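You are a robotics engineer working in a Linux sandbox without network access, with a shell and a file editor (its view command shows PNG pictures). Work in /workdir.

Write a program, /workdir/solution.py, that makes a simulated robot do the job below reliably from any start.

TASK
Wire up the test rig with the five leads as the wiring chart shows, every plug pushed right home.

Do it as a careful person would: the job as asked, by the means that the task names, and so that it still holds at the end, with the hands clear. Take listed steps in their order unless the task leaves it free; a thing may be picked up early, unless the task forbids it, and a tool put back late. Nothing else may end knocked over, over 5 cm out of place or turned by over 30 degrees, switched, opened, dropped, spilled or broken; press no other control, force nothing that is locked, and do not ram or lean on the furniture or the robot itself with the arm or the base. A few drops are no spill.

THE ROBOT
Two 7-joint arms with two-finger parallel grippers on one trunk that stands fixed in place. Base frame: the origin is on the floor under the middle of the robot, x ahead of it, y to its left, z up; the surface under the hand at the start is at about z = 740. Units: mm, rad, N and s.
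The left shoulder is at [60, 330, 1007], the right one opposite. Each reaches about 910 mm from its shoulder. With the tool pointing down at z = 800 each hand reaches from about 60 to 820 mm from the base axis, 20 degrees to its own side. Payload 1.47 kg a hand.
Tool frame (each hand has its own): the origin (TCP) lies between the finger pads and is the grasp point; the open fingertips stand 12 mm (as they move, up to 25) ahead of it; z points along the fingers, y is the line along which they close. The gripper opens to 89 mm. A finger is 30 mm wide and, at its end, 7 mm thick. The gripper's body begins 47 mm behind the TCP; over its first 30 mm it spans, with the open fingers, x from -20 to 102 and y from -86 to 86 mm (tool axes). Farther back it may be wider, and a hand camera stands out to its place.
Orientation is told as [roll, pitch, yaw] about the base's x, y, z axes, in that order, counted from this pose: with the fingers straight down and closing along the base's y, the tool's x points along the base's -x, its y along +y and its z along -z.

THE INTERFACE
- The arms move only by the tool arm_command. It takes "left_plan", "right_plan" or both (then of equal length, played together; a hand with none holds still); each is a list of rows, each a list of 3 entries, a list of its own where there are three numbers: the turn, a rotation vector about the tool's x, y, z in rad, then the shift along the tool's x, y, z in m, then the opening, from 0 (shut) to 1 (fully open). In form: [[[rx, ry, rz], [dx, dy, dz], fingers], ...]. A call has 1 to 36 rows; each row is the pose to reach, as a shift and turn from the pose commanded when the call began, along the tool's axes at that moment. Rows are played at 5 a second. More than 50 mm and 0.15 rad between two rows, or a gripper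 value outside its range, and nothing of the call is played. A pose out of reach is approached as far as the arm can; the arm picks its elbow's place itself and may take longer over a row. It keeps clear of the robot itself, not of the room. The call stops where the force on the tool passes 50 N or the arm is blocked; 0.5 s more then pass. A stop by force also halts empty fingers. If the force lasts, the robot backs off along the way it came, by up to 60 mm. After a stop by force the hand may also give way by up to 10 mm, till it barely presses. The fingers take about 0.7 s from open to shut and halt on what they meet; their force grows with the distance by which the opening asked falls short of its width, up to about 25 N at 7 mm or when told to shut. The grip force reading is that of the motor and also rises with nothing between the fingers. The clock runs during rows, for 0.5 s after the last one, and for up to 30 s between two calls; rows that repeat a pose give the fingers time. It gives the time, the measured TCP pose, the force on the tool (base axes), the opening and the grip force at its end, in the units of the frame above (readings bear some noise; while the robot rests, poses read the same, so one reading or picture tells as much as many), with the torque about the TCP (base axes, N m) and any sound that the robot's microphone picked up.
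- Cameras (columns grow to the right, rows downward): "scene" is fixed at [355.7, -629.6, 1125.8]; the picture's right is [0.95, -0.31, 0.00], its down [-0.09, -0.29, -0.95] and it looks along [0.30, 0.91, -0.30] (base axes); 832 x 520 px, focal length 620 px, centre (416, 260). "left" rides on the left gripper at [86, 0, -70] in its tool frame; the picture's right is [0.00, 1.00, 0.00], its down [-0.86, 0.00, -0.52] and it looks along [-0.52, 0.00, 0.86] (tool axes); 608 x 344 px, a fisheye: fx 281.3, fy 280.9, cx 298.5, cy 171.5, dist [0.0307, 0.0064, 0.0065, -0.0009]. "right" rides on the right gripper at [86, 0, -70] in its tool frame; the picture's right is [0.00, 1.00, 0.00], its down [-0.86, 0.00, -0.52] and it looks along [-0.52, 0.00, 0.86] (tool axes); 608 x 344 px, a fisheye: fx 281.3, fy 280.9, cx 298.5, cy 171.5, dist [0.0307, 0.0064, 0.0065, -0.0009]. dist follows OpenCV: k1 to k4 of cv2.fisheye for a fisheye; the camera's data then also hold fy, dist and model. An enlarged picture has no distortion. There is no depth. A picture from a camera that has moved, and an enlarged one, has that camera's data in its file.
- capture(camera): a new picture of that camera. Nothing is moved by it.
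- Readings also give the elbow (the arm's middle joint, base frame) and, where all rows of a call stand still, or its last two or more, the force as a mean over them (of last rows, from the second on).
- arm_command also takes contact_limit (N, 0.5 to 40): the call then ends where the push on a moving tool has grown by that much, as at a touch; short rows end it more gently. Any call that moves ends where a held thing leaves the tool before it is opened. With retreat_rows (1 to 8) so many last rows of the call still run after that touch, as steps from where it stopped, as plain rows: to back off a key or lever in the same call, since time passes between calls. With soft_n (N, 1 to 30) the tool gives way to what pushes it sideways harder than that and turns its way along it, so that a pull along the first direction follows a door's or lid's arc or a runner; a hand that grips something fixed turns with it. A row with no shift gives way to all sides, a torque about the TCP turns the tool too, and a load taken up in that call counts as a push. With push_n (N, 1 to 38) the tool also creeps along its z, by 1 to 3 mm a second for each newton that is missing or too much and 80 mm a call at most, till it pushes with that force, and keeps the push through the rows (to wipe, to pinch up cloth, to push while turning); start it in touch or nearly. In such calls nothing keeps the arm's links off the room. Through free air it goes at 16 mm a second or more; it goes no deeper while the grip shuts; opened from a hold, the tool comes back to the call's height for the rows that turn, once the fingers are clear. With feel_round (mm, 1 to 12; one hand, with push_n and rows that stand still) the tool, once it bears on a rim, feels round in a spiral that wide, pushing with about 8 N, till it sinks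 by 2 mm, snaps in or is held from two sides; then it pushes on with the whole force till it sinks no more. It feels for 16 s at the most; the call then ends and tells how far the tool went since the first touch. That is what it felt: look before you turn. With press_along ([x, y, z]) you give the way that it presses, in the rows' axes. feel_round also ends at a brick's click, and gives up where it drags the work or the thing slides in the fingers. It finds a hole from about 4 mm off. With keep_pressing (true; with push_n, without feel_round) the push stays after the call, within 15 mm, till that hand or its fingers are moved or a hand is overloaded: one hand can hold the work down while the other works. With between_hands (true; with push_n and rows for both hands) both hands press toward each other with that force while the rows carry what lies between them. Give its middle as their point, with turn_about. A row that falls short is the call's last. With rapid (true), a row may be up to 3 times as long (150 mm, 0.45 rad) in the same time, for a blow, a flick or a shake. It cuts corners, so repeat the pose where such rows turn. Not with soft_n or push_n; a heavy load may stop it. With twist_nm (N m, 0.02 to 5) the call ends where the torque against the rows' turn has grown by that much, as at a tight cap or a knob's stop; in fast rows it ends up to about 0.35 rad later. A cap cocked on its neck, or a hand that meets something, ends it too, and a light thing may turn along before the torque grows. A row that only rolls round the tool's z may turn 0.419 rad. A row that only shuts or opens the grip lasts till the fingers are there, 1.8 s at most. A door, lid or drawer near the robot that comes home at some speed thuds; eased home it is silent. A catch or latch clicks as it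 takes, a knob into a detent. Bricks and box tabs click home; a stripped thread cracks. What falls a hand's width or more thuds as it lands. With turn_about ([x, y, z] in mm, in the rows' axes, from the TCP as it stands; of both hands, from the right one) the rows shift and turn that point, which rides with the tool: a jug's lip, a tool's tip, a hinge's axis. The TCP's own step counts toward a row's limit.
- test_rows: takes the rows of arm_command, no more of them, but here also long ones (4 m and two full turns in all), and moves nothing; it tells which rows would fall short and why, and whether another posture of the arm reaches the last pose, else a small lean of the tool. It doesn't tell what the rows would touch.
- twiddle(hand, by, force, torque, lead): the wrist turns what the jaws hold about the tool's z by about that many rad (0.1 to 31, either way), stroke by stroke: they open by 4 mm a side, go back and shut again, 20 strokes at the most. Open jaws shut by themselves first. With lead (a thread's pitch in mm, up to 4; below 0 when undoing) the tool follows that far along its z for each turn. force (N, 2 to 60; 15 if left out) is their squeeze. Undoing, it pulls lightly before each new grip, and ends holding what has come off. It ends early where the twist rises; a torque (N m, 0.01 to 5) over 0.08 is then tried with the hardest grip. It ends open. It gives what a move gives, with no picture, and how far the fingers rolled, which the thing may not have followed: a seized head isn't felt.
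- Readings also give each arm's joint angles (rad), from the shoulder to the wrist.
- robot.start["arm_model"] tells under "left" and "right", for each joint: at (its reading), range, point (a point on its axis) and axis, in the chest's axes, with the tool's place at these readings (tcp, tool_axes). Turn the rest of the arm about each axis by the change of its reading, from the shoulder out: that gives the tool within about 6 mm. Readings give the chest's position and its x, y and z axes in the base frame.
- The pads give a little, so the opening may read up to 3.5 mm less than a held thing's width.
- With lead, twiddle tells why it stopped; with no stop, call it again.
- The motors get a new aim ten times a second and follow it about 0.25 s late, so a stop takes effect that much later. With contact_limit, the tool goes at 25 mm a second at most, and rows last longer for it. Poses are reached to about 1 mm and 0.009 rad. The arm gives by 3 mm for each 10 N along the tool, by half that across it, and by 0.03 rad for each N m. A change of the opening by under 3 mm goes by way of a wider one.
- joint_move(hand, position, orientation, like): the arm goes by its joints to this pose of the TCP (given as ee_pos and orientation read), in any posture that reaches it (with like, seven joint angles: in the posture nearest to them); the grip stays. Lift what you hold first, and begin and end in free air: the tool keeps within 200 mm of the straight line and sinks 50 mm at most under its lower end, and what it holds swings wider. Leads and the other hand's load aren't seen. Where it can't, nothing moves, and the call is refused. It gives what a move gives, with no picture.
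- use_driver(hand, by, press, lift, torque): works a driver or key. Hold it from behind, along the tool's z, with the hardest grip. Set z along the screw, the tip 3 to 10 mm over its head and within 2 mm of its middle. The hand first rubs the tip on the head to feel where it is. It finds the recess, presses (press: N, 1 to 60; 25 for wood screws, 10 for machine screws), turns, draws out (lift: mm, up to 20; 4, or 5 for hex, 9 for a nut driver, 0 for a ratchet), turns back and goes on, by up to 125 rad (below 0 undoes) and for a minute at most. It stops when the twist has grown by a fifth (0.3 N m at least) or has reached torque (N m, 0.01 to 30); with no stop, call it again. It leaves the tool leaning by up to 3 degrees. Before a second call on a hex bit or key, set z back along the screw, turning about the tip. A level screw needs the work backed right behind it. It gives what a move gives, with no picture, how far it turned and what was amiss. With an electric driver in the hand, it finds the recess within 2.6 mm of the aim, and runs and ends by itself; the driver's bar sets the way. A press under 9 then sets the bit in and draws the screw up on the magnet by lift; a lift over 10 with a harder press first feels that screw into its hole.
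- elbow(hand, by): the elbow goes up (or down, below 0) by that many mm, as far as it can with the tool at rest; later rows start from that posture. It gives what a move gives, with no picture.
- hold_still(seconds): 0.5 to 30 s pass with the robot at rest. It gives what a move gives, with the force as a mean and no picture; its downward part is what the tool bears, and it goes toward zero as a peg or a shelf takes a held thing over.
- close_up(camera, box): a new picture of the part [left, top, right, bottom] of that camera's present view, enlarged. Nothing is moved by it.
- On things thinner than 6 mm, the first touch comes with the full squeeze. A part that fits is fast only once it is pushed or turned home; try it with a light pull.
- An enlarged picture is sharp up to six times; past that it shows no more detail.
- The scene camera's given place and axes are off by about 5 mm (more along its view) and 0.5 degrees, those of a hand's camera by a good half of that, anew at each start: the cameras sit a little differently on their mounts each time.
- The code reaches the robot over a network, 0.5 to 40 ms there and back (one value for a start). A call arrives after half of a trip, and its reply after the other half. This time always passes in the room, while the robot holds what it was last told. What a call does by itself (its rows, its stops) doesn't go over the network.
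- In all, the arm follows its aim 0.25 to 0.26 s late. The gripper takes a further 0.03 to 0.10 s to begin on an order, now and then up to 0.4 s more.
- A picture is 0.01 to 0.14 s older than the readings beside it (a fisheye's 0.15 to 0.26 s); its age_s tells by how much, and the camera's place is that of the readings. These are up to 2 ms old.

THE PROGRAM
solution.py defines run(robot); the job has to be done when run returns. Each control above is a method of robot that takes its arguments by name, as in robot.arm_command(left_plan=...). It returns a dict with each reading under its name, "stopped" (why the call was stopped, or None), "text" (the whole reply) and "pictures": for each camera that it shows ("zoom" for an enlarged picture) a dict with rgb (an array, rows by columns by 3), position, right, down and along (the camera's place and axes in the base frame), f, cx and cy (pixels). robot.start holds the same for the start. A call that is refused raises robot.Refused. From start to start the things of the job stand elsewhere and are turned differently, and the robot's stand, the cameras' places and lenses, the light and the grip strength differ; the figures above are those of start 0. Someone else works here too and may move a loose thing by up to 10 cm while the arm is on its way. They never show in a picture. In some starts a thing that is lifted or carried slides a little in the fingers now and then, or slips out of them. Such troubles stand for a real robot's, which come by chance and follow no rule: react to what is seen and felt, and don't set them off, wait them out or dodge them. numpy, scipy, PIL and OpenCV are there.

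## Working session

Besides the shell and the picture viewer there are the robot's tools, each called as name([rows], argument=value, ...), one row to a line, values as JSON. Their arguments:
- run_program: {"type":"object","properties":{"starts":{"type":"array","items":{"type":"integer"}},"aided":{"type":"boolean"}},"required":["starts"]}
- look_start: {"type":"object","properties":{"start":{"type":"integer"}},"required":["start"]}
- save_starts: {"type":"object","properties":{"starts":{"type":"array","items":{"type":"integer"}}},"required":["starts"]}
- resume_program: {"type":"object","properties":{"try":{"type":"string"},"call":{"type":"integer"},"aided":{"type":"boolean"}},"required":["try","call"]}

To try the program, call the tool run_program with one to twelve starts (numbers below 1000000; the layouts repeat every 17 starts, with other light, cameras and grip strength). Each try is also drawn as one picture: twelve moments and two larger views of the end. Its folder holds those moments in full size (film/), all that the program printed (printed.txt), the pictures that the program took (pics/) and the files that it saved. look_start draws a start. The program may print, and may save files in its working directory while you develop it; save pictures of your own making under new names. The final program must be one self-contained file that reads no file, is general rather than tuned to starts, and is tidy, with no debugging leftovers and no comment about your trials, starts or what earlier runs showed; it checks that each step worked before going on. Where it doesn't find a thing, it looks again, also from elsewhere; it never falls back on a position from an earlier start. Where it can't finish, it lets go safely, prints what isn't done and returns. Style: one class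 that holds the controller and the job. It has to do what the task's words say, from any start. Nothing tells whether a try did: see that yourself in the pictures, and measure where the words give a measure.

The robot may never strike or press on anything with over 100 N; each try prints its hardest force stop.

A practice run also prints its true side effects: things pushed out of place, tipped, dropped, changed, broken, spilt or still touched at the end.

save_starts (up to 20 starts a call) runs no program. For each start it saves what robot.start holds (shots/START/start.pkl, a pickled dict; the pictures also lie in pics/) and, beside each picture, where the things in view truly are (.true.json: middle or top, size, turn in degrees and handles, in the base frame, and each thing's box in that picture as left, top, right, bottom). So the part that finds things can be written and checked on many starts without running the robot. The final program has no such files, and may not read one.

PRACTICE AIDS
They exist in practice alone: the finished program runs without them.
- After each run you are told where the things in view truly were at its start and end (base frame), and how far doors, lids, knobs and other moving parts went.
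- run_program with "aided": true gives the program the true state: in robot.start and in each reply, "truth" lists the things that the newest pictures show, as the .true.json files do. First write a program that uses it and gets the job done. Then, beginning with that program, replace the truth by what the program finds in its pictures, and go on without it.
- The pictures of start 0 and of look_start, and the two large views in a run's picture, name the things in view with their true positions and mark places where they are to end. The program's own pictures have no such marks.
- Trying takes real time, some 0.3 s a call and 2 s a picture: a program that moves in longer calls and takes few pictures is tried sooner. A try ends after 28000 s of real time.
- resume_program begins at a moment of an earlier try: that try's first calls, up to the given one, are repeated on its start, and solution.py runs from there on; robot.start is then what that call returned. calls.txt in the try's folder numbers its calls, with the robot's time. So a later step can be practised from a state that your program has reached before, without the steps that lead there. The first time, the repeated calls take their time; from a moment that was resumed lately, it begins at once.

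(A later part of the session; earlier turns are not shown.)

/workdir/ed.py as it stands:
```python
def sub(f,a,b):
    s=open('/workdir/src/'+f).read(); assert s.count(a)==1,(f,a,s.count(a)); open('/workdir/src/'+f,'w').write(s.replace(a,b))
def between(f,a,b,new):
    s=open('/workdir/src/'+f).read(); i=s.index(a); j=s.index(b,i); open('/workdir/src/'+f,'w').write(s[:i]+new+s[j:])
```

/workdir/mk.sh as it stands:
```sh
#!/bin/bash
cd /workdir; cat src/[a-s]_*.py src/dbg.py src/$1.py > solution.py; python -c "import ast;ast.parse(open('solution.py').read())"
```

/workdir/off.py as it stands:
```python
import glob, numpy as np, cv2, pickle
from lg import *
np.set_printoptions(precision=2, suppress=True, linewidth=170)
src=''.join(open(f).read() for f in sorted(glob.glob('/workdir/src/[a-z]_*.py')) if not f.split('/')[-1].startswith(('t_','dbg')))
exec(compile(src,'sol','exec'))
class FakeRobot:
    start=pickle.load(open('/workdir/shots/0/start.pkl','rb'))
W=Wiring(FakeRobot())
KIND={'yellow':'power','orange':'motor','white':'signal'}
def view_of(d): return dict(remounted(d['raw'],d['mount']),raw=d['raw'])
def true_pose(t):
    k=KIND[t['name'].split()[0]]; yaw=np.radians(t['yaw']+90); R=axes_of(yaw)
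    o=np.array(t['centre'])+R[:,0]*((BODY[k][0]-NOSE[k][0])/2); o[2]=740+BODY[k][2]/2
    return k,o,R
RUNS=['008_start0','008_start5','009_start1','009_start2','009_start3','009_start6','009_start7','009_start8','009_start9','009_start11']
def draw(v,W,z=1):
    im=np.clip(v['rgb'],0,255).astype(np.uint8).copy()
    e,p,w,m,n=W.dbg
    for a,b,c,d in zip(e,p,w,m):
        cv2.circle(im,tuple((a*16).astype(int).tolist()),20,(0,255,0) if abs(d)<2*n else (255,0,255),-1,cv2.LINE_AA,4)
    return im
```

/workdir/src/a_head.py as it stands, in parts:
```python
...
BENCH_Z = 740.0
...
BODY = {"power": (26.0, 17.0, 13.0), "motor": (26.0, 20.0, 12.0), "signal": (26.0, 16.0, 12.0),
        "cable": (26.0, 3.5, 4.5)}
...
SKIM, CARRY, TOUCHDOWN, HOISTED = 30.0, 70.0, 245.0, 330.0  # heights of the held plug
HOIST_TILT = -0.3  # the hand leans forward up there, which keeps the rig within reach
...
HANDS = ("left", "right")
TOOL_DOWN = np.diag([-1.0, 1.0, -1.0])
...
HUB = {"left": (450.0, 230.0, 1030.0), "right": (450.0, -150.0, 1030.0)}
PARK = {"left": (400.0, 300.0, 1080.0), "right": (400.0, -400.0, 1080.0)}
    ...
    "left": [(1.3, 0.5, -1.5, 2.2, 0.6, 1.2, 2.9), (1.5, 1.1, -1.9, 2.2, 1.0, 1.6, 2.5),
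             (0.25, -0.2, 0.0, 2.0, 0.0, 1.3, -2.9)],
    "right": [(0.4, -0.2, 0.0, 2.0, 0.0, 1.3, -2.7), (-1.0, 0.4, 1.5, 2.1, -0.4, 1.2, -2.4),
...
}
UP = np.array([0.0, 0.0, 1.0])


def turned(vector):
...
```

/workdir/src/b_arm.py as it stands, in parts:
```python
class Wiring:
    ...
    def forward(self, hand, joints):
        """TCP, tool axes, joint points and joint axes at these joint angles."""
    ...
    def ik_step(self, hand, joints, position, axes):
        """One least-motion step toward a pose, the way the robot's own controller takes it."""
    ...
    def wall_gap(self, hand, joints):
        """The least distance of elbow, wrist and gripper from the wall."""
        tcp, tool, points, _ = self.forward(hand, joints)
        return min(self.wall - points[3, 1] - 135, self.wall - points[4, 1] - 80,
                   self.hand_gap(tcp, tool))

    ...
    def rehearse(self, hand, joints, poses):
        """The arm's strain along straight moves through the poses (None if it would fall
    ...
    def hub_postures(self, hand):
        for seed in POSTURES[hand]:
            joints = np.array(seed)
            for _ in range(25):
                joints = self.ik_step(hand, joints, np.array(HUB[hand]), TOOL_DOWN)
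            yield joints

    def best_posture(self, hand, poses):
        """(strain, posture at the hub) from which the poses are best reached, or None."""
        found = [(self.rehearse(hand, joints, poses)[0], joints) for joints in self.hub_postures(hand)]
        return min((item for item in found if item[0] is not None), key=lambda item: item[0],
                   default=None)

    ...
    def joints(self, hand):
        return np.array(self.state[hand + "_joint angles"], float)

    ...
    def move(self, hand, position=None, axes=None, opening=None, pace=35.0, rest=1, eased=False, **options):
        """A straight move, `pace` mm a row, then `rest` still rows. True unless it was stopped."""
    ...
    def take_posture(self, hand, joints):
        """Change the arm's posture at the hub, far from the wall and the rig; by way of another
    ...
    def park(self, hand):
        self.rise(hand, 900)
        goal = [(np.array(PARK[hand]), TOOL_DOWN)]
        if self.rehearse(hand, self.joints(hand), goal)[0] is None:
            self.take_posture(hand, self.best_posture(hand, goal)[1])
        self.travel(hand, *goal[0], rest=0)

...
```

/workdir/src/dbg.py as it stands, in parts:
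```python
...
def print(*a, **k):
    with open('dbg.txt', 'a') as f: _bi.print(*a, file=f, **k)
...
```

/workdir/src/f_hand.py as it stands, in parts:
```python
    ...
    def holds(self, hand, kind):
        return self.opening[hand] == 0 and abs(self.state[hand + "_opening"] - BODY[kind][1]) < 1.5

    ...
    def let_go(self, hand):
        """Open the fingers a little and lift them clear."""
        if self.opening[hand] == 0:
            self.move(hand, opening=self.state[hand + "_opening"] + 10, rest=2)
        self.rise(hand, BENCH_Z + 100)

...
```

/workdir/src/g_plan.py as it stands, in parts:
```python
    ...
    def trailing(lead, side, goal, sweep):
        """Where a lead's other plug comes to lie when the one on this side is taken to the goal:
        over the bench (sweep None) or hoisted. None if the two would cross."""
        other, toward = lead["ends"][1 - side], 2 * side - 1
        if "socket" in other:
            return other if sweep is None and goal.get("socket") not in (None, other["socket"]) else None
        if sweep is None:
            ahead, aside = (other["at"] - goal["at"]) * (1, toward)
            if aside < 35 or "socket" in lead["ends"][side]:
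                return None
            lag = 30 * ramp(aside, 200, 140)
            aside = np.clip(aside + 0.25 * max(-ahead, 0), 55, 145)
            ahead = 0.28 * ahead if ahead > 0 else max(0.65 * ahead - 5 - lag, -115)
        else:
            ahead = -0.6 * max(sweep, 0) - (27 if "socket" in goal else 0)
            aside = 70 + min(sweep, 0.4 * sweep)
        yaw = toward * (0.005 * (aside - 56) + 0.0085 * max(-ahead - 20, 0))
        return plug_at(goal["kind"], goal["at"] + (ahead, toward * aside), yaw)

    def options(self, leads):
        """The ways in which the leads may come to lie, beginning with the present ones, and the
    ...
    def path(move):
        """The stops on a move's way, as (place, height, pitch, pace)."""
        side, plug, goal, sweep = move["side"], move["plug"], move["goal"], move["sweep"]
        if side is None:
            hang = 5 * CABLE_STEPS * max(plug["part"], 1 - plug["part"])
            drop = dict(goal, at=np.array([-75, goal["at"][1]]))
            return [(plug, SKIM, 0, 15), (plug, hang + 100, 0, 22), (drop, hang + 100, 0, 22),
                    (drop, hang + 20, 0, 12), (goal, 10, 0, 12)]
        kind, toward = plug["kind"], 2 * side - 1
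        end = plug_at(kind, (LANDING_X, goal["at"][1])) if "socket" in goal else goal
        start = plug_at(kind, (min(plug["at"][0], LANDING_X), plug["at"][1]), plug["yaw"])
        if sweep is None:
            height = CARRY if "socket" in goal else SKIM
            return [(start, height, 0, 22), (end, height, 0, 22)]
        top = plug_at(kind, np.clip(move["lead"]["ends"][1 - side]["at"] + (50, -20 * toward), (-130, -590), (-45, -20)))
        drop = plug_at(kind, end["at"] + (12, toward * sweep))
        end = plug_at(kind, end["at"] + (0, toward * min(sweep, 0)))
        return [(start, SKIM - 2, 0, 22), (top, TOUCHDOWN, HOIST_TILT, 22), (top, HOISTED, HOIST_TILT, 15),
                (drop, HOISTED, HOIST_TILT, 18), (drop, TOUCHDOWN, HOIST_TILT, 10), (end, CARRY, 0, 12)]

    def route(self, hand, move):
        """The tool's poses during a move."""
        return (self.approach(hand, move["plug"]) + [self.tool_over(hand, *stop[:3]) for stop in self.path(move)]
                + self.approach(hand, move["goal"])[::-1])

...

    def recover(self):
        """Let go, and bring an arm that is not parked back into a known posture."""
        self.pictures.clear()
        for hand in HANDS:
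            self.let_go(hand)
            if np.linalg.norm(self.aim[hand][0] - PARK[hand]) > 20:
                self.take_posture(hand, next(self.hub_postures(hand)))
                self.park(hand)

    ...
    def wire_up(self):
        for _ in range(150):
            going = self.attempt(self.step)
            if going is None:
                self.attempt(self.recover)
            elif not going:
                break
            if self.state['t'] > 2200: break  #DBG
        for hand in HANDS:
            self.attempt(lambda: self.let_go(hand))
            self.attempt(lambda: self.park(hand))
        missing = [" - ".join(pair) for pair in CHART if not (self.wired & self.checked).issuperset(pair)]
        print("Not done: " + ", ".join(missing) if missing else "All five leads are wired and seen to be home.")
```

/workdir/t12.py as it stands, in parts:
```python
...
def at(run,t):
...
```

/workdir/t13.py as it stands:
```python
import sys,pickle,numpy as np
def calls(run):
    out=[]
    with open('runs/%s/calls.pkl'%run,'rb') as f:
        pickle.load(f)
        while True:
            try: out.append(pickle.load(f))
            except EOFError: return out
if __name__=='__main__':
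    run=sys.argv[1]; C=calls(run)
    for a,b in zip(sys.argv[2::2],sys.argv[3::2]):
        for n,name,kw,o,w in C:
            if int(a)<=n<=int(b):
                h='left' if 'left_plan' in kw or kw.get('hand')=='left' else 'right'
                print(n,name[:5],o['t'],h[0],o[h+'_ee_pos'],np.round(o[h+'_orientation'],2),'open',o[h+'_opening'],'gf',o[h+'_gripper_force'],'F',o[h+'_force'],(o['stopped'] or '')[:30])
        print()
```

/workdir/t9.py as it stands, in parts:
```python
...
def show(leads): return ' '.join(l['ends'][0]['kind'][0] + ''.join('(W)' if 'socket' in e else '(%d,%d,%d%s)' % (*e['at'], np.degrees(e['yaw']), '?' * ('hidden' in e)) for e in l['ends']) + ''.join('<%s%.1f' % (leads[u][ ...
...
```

View /workdir/runs/027_start216/film.png

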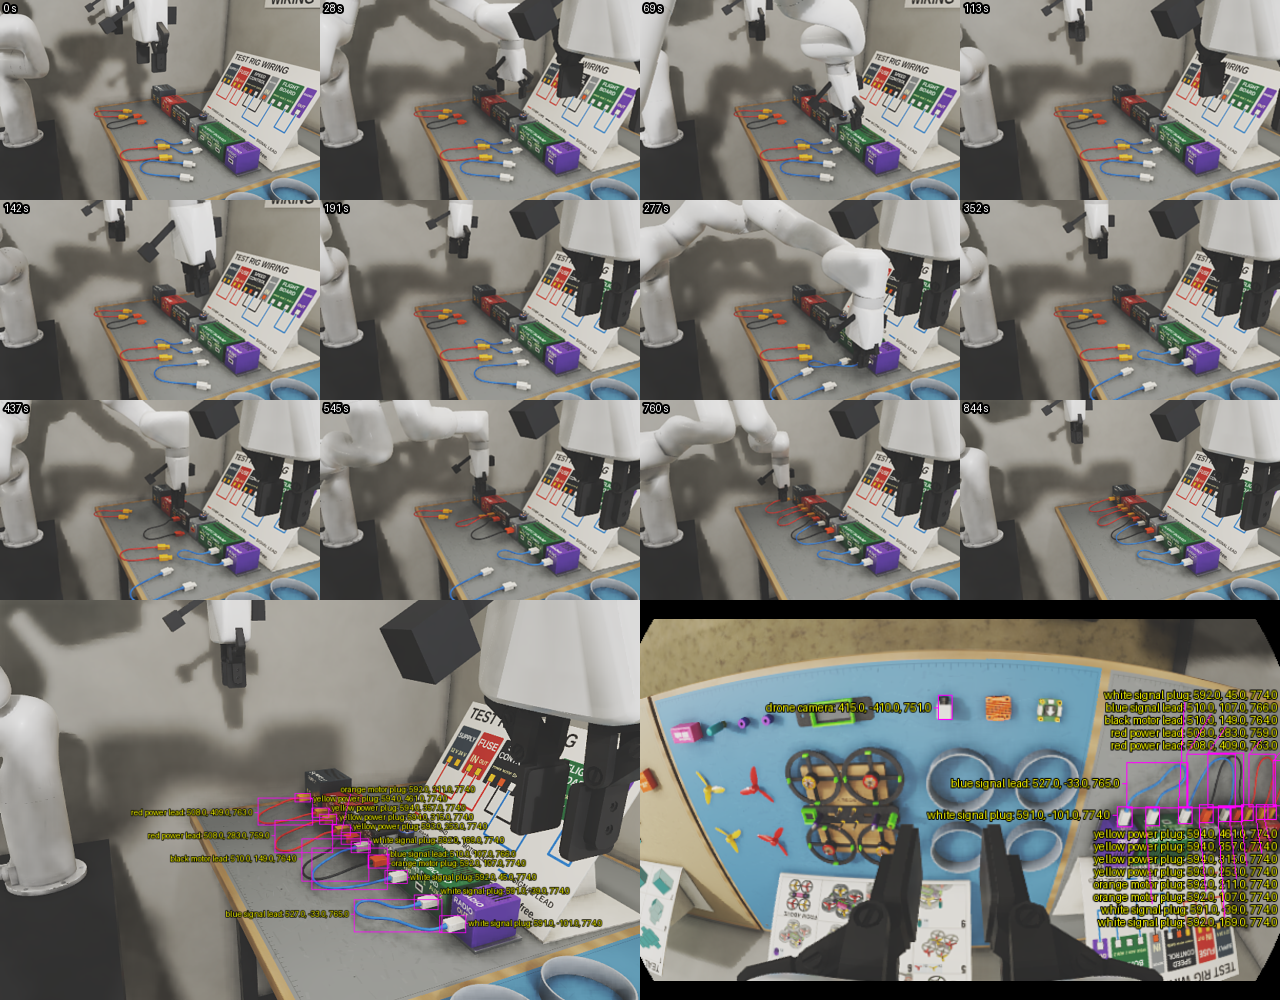

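```bash
cd /workdir; grep -n -B8 -A4 'fell short' runs/027_start214/dbg.txt | cut -c1-200; grep -n -B8 -A3 'left the fingers' runs/027_start200/dbg.txt | cut -c1-200;  grep -n -B6 -A3 'sits badly' runs/027_start216/dbg.txt | cut -c1-200; cat t9.py | head -30
```

```text
118-   [look 73 hover call 359 ]
119-   socket DATA [ 0.14 -0.03  0.07] 0.93
120-   [look 74 hover call 366 ]
121-   socket SPEED [-0.03 -0.84  0.04] 0.99
122-   short [628.99 -39.58 842.61] [621.  -44.  839.5] [ 2.07  0.77 -2.37  2.12  0.51  1.62  2.71] [-0.14  0.85  0.87  1.48 -0.72  1.11 -2.27] ight_elbow: [305.3, -324.7, 1173.5]
123-right joints allow a turn about the tool's z of: [6.109, -0.873]
124-chest position: [-0.0, 0.0, 1007.1]
125-chest axes: [[1.0, 0.0, 0.0], [0.0, 1.0, 0.0], [0.0, 0.0, 1.0]]
126:Trouble: the right arm fell short
127-   [look 75 hover call 381 ]
128-   socket AUX 2 [-0.46  0.09  0.03] 0.99
129-   [look 76 hover call 385 ]
130-   socket RADIO OUT [-0.19 -0.47  0.02] 0.99
69-   enter [0.   0.06 0.02] [ 4.84 -0.14  0.32]
70-      > 517.7 253 arm_command ['heard: snap']
71-   home [-0.69 -0.26  0.39] [-12.9   1.1   5.8] True
72-   [look 49 hover call 258 ]
73-   socket POWER [-0.39 -0.2   0.07] 0.94
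74-t 539.3 p(-29,-147,4)(W) p(-113,-12,10)(-101,-75,10)
75-  plan 0.3 MOVE left power [ -30. -148.] -> FUSE OUT None expect [ -13. -208.] 
76-   [look 53 hover call 270 ]
77:Trouble: the power plug left the fingers
78-   [look 54 hover call 283 ]
79-   socket POWER [-0.21 -0.41  0.09] 0.99
80-   [look 55 hover call 287 ]
1-t 101.3 p(-126,-376,-18)(-146,-437,-18) s(-95,-493,-35)(-132,-545,-35) p(-147,-36,-31)(-180,-90,-31) s(-38,-375,1)(-37,-439,1) m(-122,-103,-2)(-125,-167,-2)
2-  plan 10.6 MOVE right signal [ -95. -494.] -> AUX 2 None expect [ -96. -576.] 
3-   [look 15 hover call 58 ]
4-   [look 16 see_grip call 65 ]
5-   grip signal [ 0.77 -0.34 -0.38] [-0.5  12.35  0.09] 0.94
6-      > 136.9 69 arm_command ['stopped in row 3 (right hand): the force on the tool changed by as much as was asked; the ']
7:Trouble: the signal plug sits badly in the fingers
8-t 179.0 s(-56,-504,-13)(-108,-592,-37) p(-126,-376,-18)(-146,-437,-18) p(-146,-36,-31)(-180,-90,-31) s(-38,-375,1)(-37,-439,1) m(-122,-103,-2)(-125,-167,-2)
9-  plan 9.9 MOVE right signal [ -56. -504.] -> [-170. -504.] None expect [-153. -592.] 
10-   [look 20 hover call 93 ]
from off import *
import sys, time, builtins
print=builtins.print
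def setup(run,k=0):
    log=[d for d in read('runs/'+run) if 'survey' in d['tag']][k:k+3]; W.pictures={}; W.wired=set(); W.rig['left']=W.rig['right']=log[0]['rig']; W.wall=log[0]['rig'][1]+92
    for d in log:
        y=W.to_rig(d['rig'],d['raw']['tcp'])[1]; y=min(SURVEY_Y,key=lambda s:abs(s-y)); v=view_of(d)
        W.pictures[y]=dict(maps=W.colour_maps(v,d['rig'],3),plugs=W.find_plugs(v,d['rig'],y))
    return W.find_leads()
def show(leads): return ' '.join(l['ends'][0]['kind'][0] + ''.join('(W)' if 'socket' in e else '(%d,%d,%d%s)' % (*e['at'], np.degrees(e['yaw']), '?' * ('hidden' in e)) for e in l['ends']) + ''.join('<%s%.1f' % (leads[u]['ends'][0]['kind'][0], w) for u, w in l['under'].items() if w) for l in leads if not l['done'])
if __name__=='__main__':
  for run in sys.argv[1:]:
    leads=setup(run); print(run,show(leads))
    for _ in range(9):
        t0=time.time(); m=W.next_move(leads)
        if m is None: break
        print(' MOVE', m['hand'], m['goal']['kind'], m['plug']['at'].round(), '->', m['goal'].get('socket', m['goal']['at'].round()), m['sweep'], 'expect', m['after']['ends'][1 - (m['side'] or 0)]['at'].round(), round(time.time()-t0,1))
        i=m['source']
        if 'socket' in m['goal']: leads[i]=W.layout([seated(n) for n in m['after']['pair']]); W.wired|=set(m['after']['pair'])
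        else: leads[i]=dict(m['after'],shown=np.ones(400))
        for l in leads: l['under'].pop(i,None)
```

```bash
cd /workdir; python t13.py 027_start214 366 381 | cut -c1-170; python t13.py 027_start200 270 279 | cut -c1-170; python - <<'E'
from t13 import *
C=calls('027_start214')
for n,name,kw,o,w in C:
    if 367<=n<=373: print(n,name,o['right_joint angles'],o['right_elbow'],o['left_elbow'])
E
```

```text
367 arm_c 685.2 l [630.1, 43.3, 900.7] [-0.   -0.04  0.  ] open 25.8 gf 0.0 F [-0.2, 0.1, -1.3] 
368 arm_c 687.9 l [447.7, 233.8, 1032.1] [-0.   -0.04  0.  ] open 25.8 gf 0.0 F [-0.5, -0.3, 0.3] 
369 joint 695.1 l [450.0, 229.7, 1030.2] [0. 0. 0.] open 25.8 gf 0.0 F [-0.1, 0.1, -0.2] 
370 arm_c 696.4 l [399.4, 296.7, 1079.7] [ 0.  0. -0.] open 25.8 gf 0.1 F [-0.3, 0.7, -0.8] 
371 arm_c 699.7 r [624.2, -40.7, 901.8] [-0.   -0.04  0.  ] open 25.8 gf 0.0 F [0.1, -0.1, -0.3] 
372 arm_c 701.8 r [621.0, -44.0, 839.5] [-0.   -0.04  0.  ] open 25.8 gf 0.1 F [-0.1, 0.4, 0.0] 
373 arm_c 702.8 r [624.8, -43.0, 898.2] [-0.   -0.04  0.  ] open 25.8 gf 0.2 F [0.7, -0.2, -0.8] 
374 arm_c 705.0 r [453.2, -146.7, 1031.3] [-0.   -0.04  0.  ] open 25.8 gf 0.2 F [-0.6, 0.2, -0.4] 
375 joint 708.1 r [449.6, -150.1, 1030.0] [ 0.  0. -0.] open 25.8 gf 0.0 F [-0.2, -0.4, 0.0] 
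376 arm_c 710.3 r [399.2, -402.8, 1079.8] [ 0.  0. -0.] open 25.8 gf 0.1 F [0.0, 0.1, -0.8] 
377 arm_c 713.1 r [451.3, -150.6, 1029.6] [ 0.  0. -0.] open 25.8 gf 0.1 F [-0.3, 0.4, -0.4] 
378 joint 714.4 r [450.0, -150.1, 1029.7] [ 0.  0. -0.] open 25.8 gf 0.0 F [0.2, -0.1, -0.6] 
379 arm_c 716.4 r [628.0, -40.6, 902.7] [-0.   -0.04  0.  ] open 25.8 gf 0.0 F [0.6, -0.7, 0.6] 
380 arm_c 718.6 r [628.6, -41.8, 841.3] [-0.   -0.04  0.  ] open 25.8 gf 0.1 F [0.4, -0.4, 0.1] 

271 arm_c 556.1 l [612.0, 262.6, 808.2] [ 0.   -0.04  0.08] open 27.0 gf 0.0 F [-0.4, -0.2, 0.2] 
272 arm_c 558.5 l [612.8, 264.0, 766.2] [ 0.   -0.04  0.08] open 26.1 gf 0.0 F [0.3, -0.7, -0.3] 
273 arm_c 559.8 l [612.8, 264.0, 766.1] [ 0.   -0.04  0.08] open 17.1 gf 28.1 F [-0.4, 0.4, 0.1] 
274 arm_c 561.1 l [595.3, 261.9, 836.2] [ 0.   -0.04  0.08] open 2.9 gf 2.9 F [0.7, -0.5, -0.3] 
275 arm_c 562.5 l [595.3, 261.8, 836.2] [ 0.   -0.04  0.08] open 12.9 gf 0.1 F [-0.1, -0.6, -0.3] 
276 arm_c 563.2 l [595.6, 262.7, 839.4] [ 0.   -0.04  0.08] open 12.9 gf 0.0 F [-0.2, 0.3, 0.2] 
277 arm_c 564.1 l [594.9, 261.7, 900.5] [ 0.   -0.04  0.08] open 12.9 gf 0.0 F [0.9, -0.1, -0.2] 
278 arm_c 566.0 l [450.2, 228.6, 1030.5] [ 0.   -0.04  0.08] open 12.9 gf 0.2 F [-0.5, 0.7, 0.3] 
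279 joint 567.3 l [450.4, 230.1, 1029.7] [0. 0. 0.] open 12.9 gf 0.0 F [0.3, -0.2, -0.4] 

367 arm_command [-2.058, 0.852, 2.32, 2.112, -0.588, 1.672, -2.742] [1.9, -521.8, 1226.3] [253.5, 241.3, 1218.4]
368 arm_command [-2.058, 0.852, 2.32, 2.112, -0.588, 1.672, -2.742] [1.9, -521.8, 1226.3] [24.3, 340.3, 1303.3]
369 joint_move [-2.058, 0.852, 2.32, 2.112, -0.588, 1.672, -2.742] [1.9, -521.8, 1226.3] [31.6, 155.9, 1244.7]
370 arm_command [-2.058, 0.852, 2.32, 2.112, -0.588, 1.672, -2.742] [1.9, -521.8, 1226.3] [8.0, 157.0, 1244.2]
371 arm_command [-0.129, 0.798, 0.916, 1.381, -0.668, 1.248, -2.307] [296.6, -315.5, 1192.6] [8.0, 157.0, 1244.2]
372 arm_command [-0.138, 0.852, 0.869, 1.478, -0.721, 1.112, -2.271] [305.3, -324.7, 1173.5] [8.0, 157.0, 1244.2]
373 arm_command [-0.133, 0.792, 0.904, 1.395, -0.66, 1.23, -2.314] [296.1, -322.0, 1188.3] [8.0, 157.0, 1244.2]
```

```bash
cd /workdir; cat > t16.py <<'E'
from t12 import *
leads=at('027_start113',414.4); print(show(leads))
layouts,moves=W.options(leads)
for m in moves:
    if m['goal'].get('socket')=='SPEED' and m['sweep'] is None and m['lead']['pair'] and m['source']<5:
        for hand in HANDS:
            poses=W.route(hand,m)
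            for q in W.hub_postures(hand):
                j=q
                for i,p in enumerate(poses):
                    s,j=W.rehearse(hand,j,[p])
                    if s is None:
                        tcp,tool,pts,_=W.forward(hand,j); print(hand,'fail at',i,p[0],j,'err',tcp-p[0],'elbow',pts[3],W.wall_gap(hand,j)); break
                else: print(hand,'ok')
print(W.model['left']['range'])
E
python t16.py
```

```text
s(W)(-54,-369,-16) p(-168,-350,1)(-165,-448,-13) s(-86,-540,-20)(-109,-600,-20) m(-64,-137,-8)(-80,-200,-5)
left fail at 5 [679.96  45.31 794.91] [ 1.09  1.72 -1.91  1.12  1.85  1.77  3.05] err [-21.12 -36.29  -2.72] elbow [238.45  93.27 979.75] 325.0182344379791
left fail at 5 [679.96  45.31 794.91] [ 1.09  1.72 -1.91  1.13  1.85  1.77  3.05] err [-21.13 -36.24  -2.69] elbow [238.45  93.28 979.6 ] 325.00473214436374
left fail at 0 [638.76  94.09 876.91] [ 0.33  0.58  0.07  1.52 -0.05  1.01 -3.01] err [-0.43  0.12 -0.49] elbow [ 251.23  259.79 1224.22] 158.4991316948972
right fail at 7 [679.96  45.31 904.91] [ 0.58  1.17 -0.12  0.42  0.09  1.52 -2.61] err [-5.9  -3.64 -1.46] elbow [ 306.32 -177.24 1074.76] 441.6378945580303
right fail at 7 [679.96  45.31 904.91] [ 0.47  1.21  0.48  0.38 -0.47  1.57 -2.5 ] err [-7.15 -3.02 -1.63] elbow [ 308.41 -177.91 1068.35] 440.745138731136
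right fail at 0 [638.76  94.09 876.91] [ 1.36  1.87 -2.29  1.47  1.83  2.31  3.05] err [-145.93  -69.31    1.73] elbow [158.   -54.24 952.66] 409.1627224015399
[[-3.05  3.05]
 [-2.02  2.06]
 [-3.05  3.05]
 [-0.05  3.16]
 [-3.05  3.05]
 [-1.66  3.11]
 [-3.05  3.05]]
```

```bash
cd /workdir; cat >> t16.py <<'E'
def hubq(hand,seed):
    j=np.array(seed,float)
    for _ in range(25): j=W.ik_step(hand,j,np.array(HUB[hand]),TOOL_DOWN)
    return j
for hand in HANDS:
    for q in W.hub_postures(hand): print(hand,q,W.forward(hand,q)[2][3])
for seed in [(0.0,-0.2,0.3,2,0,1.3,-2.9),(-0.3,0.2,0.6,2,0,1.3,-2.8),(-0.6,0.2,0.8,2,-0.2,1.3,-2.8),(0.6,-0.3,-0.3,2,-0.1,1.3,-2.8),(0.5,-0.2,-0.5,2,-0.1,1.3,-2.8),(-1,0.3,1.2,2,-0.2,1.3,-2.8)]:
    q=hubq('left',seed); print(seed,q,W.forward('left',q)[2][3])
    for m in moves:
        if m['goal'].get('socket')=='SPEED' and m['sweep'] is None and m['lead']['pair'] and m['source']<5: print(W.rehearse('left',q,W.route('left',m)))
E
python t16.py | tail -18
```

```text
left [ 2.06  0.65 -2.1   2.09  0.55  1.44  2.91] [  27.84  171.81 1257.19]
left [ 1.71  1.09 -2.09  2.04  0.9   1.76  2.61] [  71.11   78.43 1165.84]
left [ 0.25 -0.26  0.    2.13  0.    1.27 -2.89] [  37.24  335.72 1303.85]
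right [ 0.42 -0.17  0.02  2.04  0.    1.27 -2.71] [  62.87 -327.92 1304.78]
right [-1.45  0.41  2.06  2.02 -0.37  1.34 -2.4 ] [ 117.44 -417.61 1285.76]
right [ 1.95  0.83 -1.98  1.98  0.75  1.57  2.96] [  28.94 -124.35 1220.11]
(0.0, -0.2, 0.3, 2, 0, 1.3, -2.9) [-0.02 -0.27  0.24  2.13  0.07  1.27 -2.95] [  32.76  316.56 1303.22]
(np.float64(0.22256900666969504), array([ 0.3 ,  0.81,  0.24,  1.06, -0.2 ,  1.25, -2.62]))
(-0.3, 0.2, 0.6, 2, 0, 1.3, -2.8) [-0.39 -0.31  0.56  2.12  0.17  1.29 -3.04] [  27.41  286.32 1299.74]
(np.float64(0.6063601480782532), array([ 0.15,  0.86,  0.52,  1.05, -0.43,  1.29, -2.52]))
(-0.6, 0.2, 0.8, 2, -0.2, 1.3, -2.8) [-0.28 -0.29  0.46  2.12  0.13  1.28 -3.01] [  29.02  296.78 1301.29]
(np.float64(0.47132705827971355), array([ 0.19,  0.84,  0.44,  1.05, -0.36,  1.28, -2.55]))
(0.6, -0.3, -0.3, 2, -0.1, 1.3, -2.8) [ 0.6  -0.27 -0.31  2.13 -0.09  1.27 -2.81] [  44.28  360.36 1302.8 ]
(None, array([ 0.63,  0.21, -0.31,  1.87,  0.07,  1.05, -3.01]))
(0.5, -0.2, -0.5, 2, -0.1, 1.3, -2.8) [ 0.64 -0.27 -0.35  2.13 -0.1   1.28 -2.81] [  45.19  363.23 1302.54]
(None, array([ 0.67,  0.21, -0.35,  1.87,  0.08,  1.05, -3.02]))
(-1, 0.3, 1.2, 2, -0.2, 1.3, -2.8) [-1.76  0.49  2.21  2.11 -0.39  1.35 -2.54] [  81.33  445.2  1280.75]
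(None, array([-1.71,  0.43,  2.15,  2.09, -0.37,  1.3 , -2.58]))
```

```bash
cd /workdir; python - <<'E'
from ed import *
sub('a_head.py','''             (0.25, -0.2, 0.0, 2.0, 0.0, 1.3, -2.9)],''','''             (0.25, -0.2, 0.0, 2.0, 0.0, 1.3, -2.9), (0.0, -0.2, 0.3, 2.0, 0.0, 1.3, -2.9)],''')
sub('g_plan.py','''        if sweep is None:
            height = CARRY if "socket" in goal else SKIM
            return [(start, height, 0, 22), (end, height, 0, 22)]
''','''        clear = [(start, 4, 0, 8)] if plug["at"][0] > -38 and "socket" not in plug else []
        if sweep is None:
            height = CARRY if "socket" in goal else SKIM
            return clear + [(start, height, 0, 22), (end, height, 0, 22)]
''')
sub('g_plan.py','''        return [(start, SKIM - 2, 0, 22), (top, TOUCHDOWN, HOIST_TILT, 22), (top, HOISTED, HOIST_TILT, 15),
                (drop, HOISTED, HOIST_TILT, 18), (drop, TOUCHDOWN, HOIST_TILT, 10), (end, CARRY, 0, 12)]
''','''        return clear + [(start, SKIM - 2, 0, 22), (top, TOUCHDOWN, HOIST_TILT, 22), (top, HOISTED, HOIST_TILT, 15),
                        (drop, HOISTED, HOIST_TILT, 18), (drop, TOUCHDOWN, HOIST_TILT, 10), (end, CARRY, 0, 12)]
''')
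between('g_plan.py','    def recover(self):','        missing = [','''    def free_hand(self, hand):
        """Lower whatever the hand still holds, and let go."""
        position = self.aim[hand][0]
        if position[2] > BENCH_Z + CARRY and any(self.holds(hand, kind) for kind in BODY):
            self.move(hand, np.r_[position[:2], BENCH_Z + 40], pace=10, contact_limit=3)
        self.let_go(hand)

    def recover(self):
        """Let go, and bring an arm that is not parked back into a known posture."""
        self.pictures.clear()
        for hand in HANDS:
            self.free_hand(hand)
            if np.linalg.norm(self.aim[hand][0] - PARK[hand]) > 20:
                self.take_posture(hand, next(self.hub_postures(hand)))
                self.park(hand)

    @staticmethod
    def attempt(action, *arguments):
        """Run an action. Gives what it gives, or None if it met with trouble of any kind."""
        try:
            return action(*arguments)
        except Exception as trouble:
            print("Trouble:", trouble)
            if not isinstance(trouble, RuntimeError): print(_tb.format_exc())  #DBG
            return None

    def wire_up(self):
        for _ in range(MOST_STEPS):
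            going = self.attempt(self.step)
            if going is None:
                self.attempt(self.recover)
            if going is False or self.state["t"] > TIME_LIMIT:
                break
            if self.state['t'] > 2400: break  #DBG
        for hand in HANDS:
            self.attempt(self.free_hand, hand)
            self.attempt(self.park, hand)
''')
sub('a_head.py','''UP = np.array([0.0, 0.0, 1.0])
''','''UP = np.array([0.0, 0.0, 1.0])
MOST_STEPS, TIME_LIMIT = 200, 4500.0  # after which the job is given up
''')
sub('b_arm.py','''        goal = [(np.array(PARK[hand]), TOOL_DOWN)]
        if self.rehearse(hand, self.joints(hand), goal)[0] is None:
            self.take_posture(hand, self.best_posture(hand, goal)[1])
''','''        goal = [(np.array(PARK[hand]), TOOL_DOWN)]
        if self.rehearse(hand, self.joints(hand), goal)[0] is None:
            self.take_posture(hand, self.best_posture(hand, goal)[1])
''')
E
./mk.sh t_run; cp -r src old/src_v5; python - <<'E'
from off import *
W.wall=503
for h in HANDS:
    print(h,[W.rehearse(h,q,[(np.array(PARK[h]),TOOL_DOWN)])[0] for q in W.hub_postures(h)])
E
```

```text
left [0.0, 0.0, None, None]
right [np.float64(0.7716500000000015), 0.0, np.float64(0.09364846752007994)]
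```

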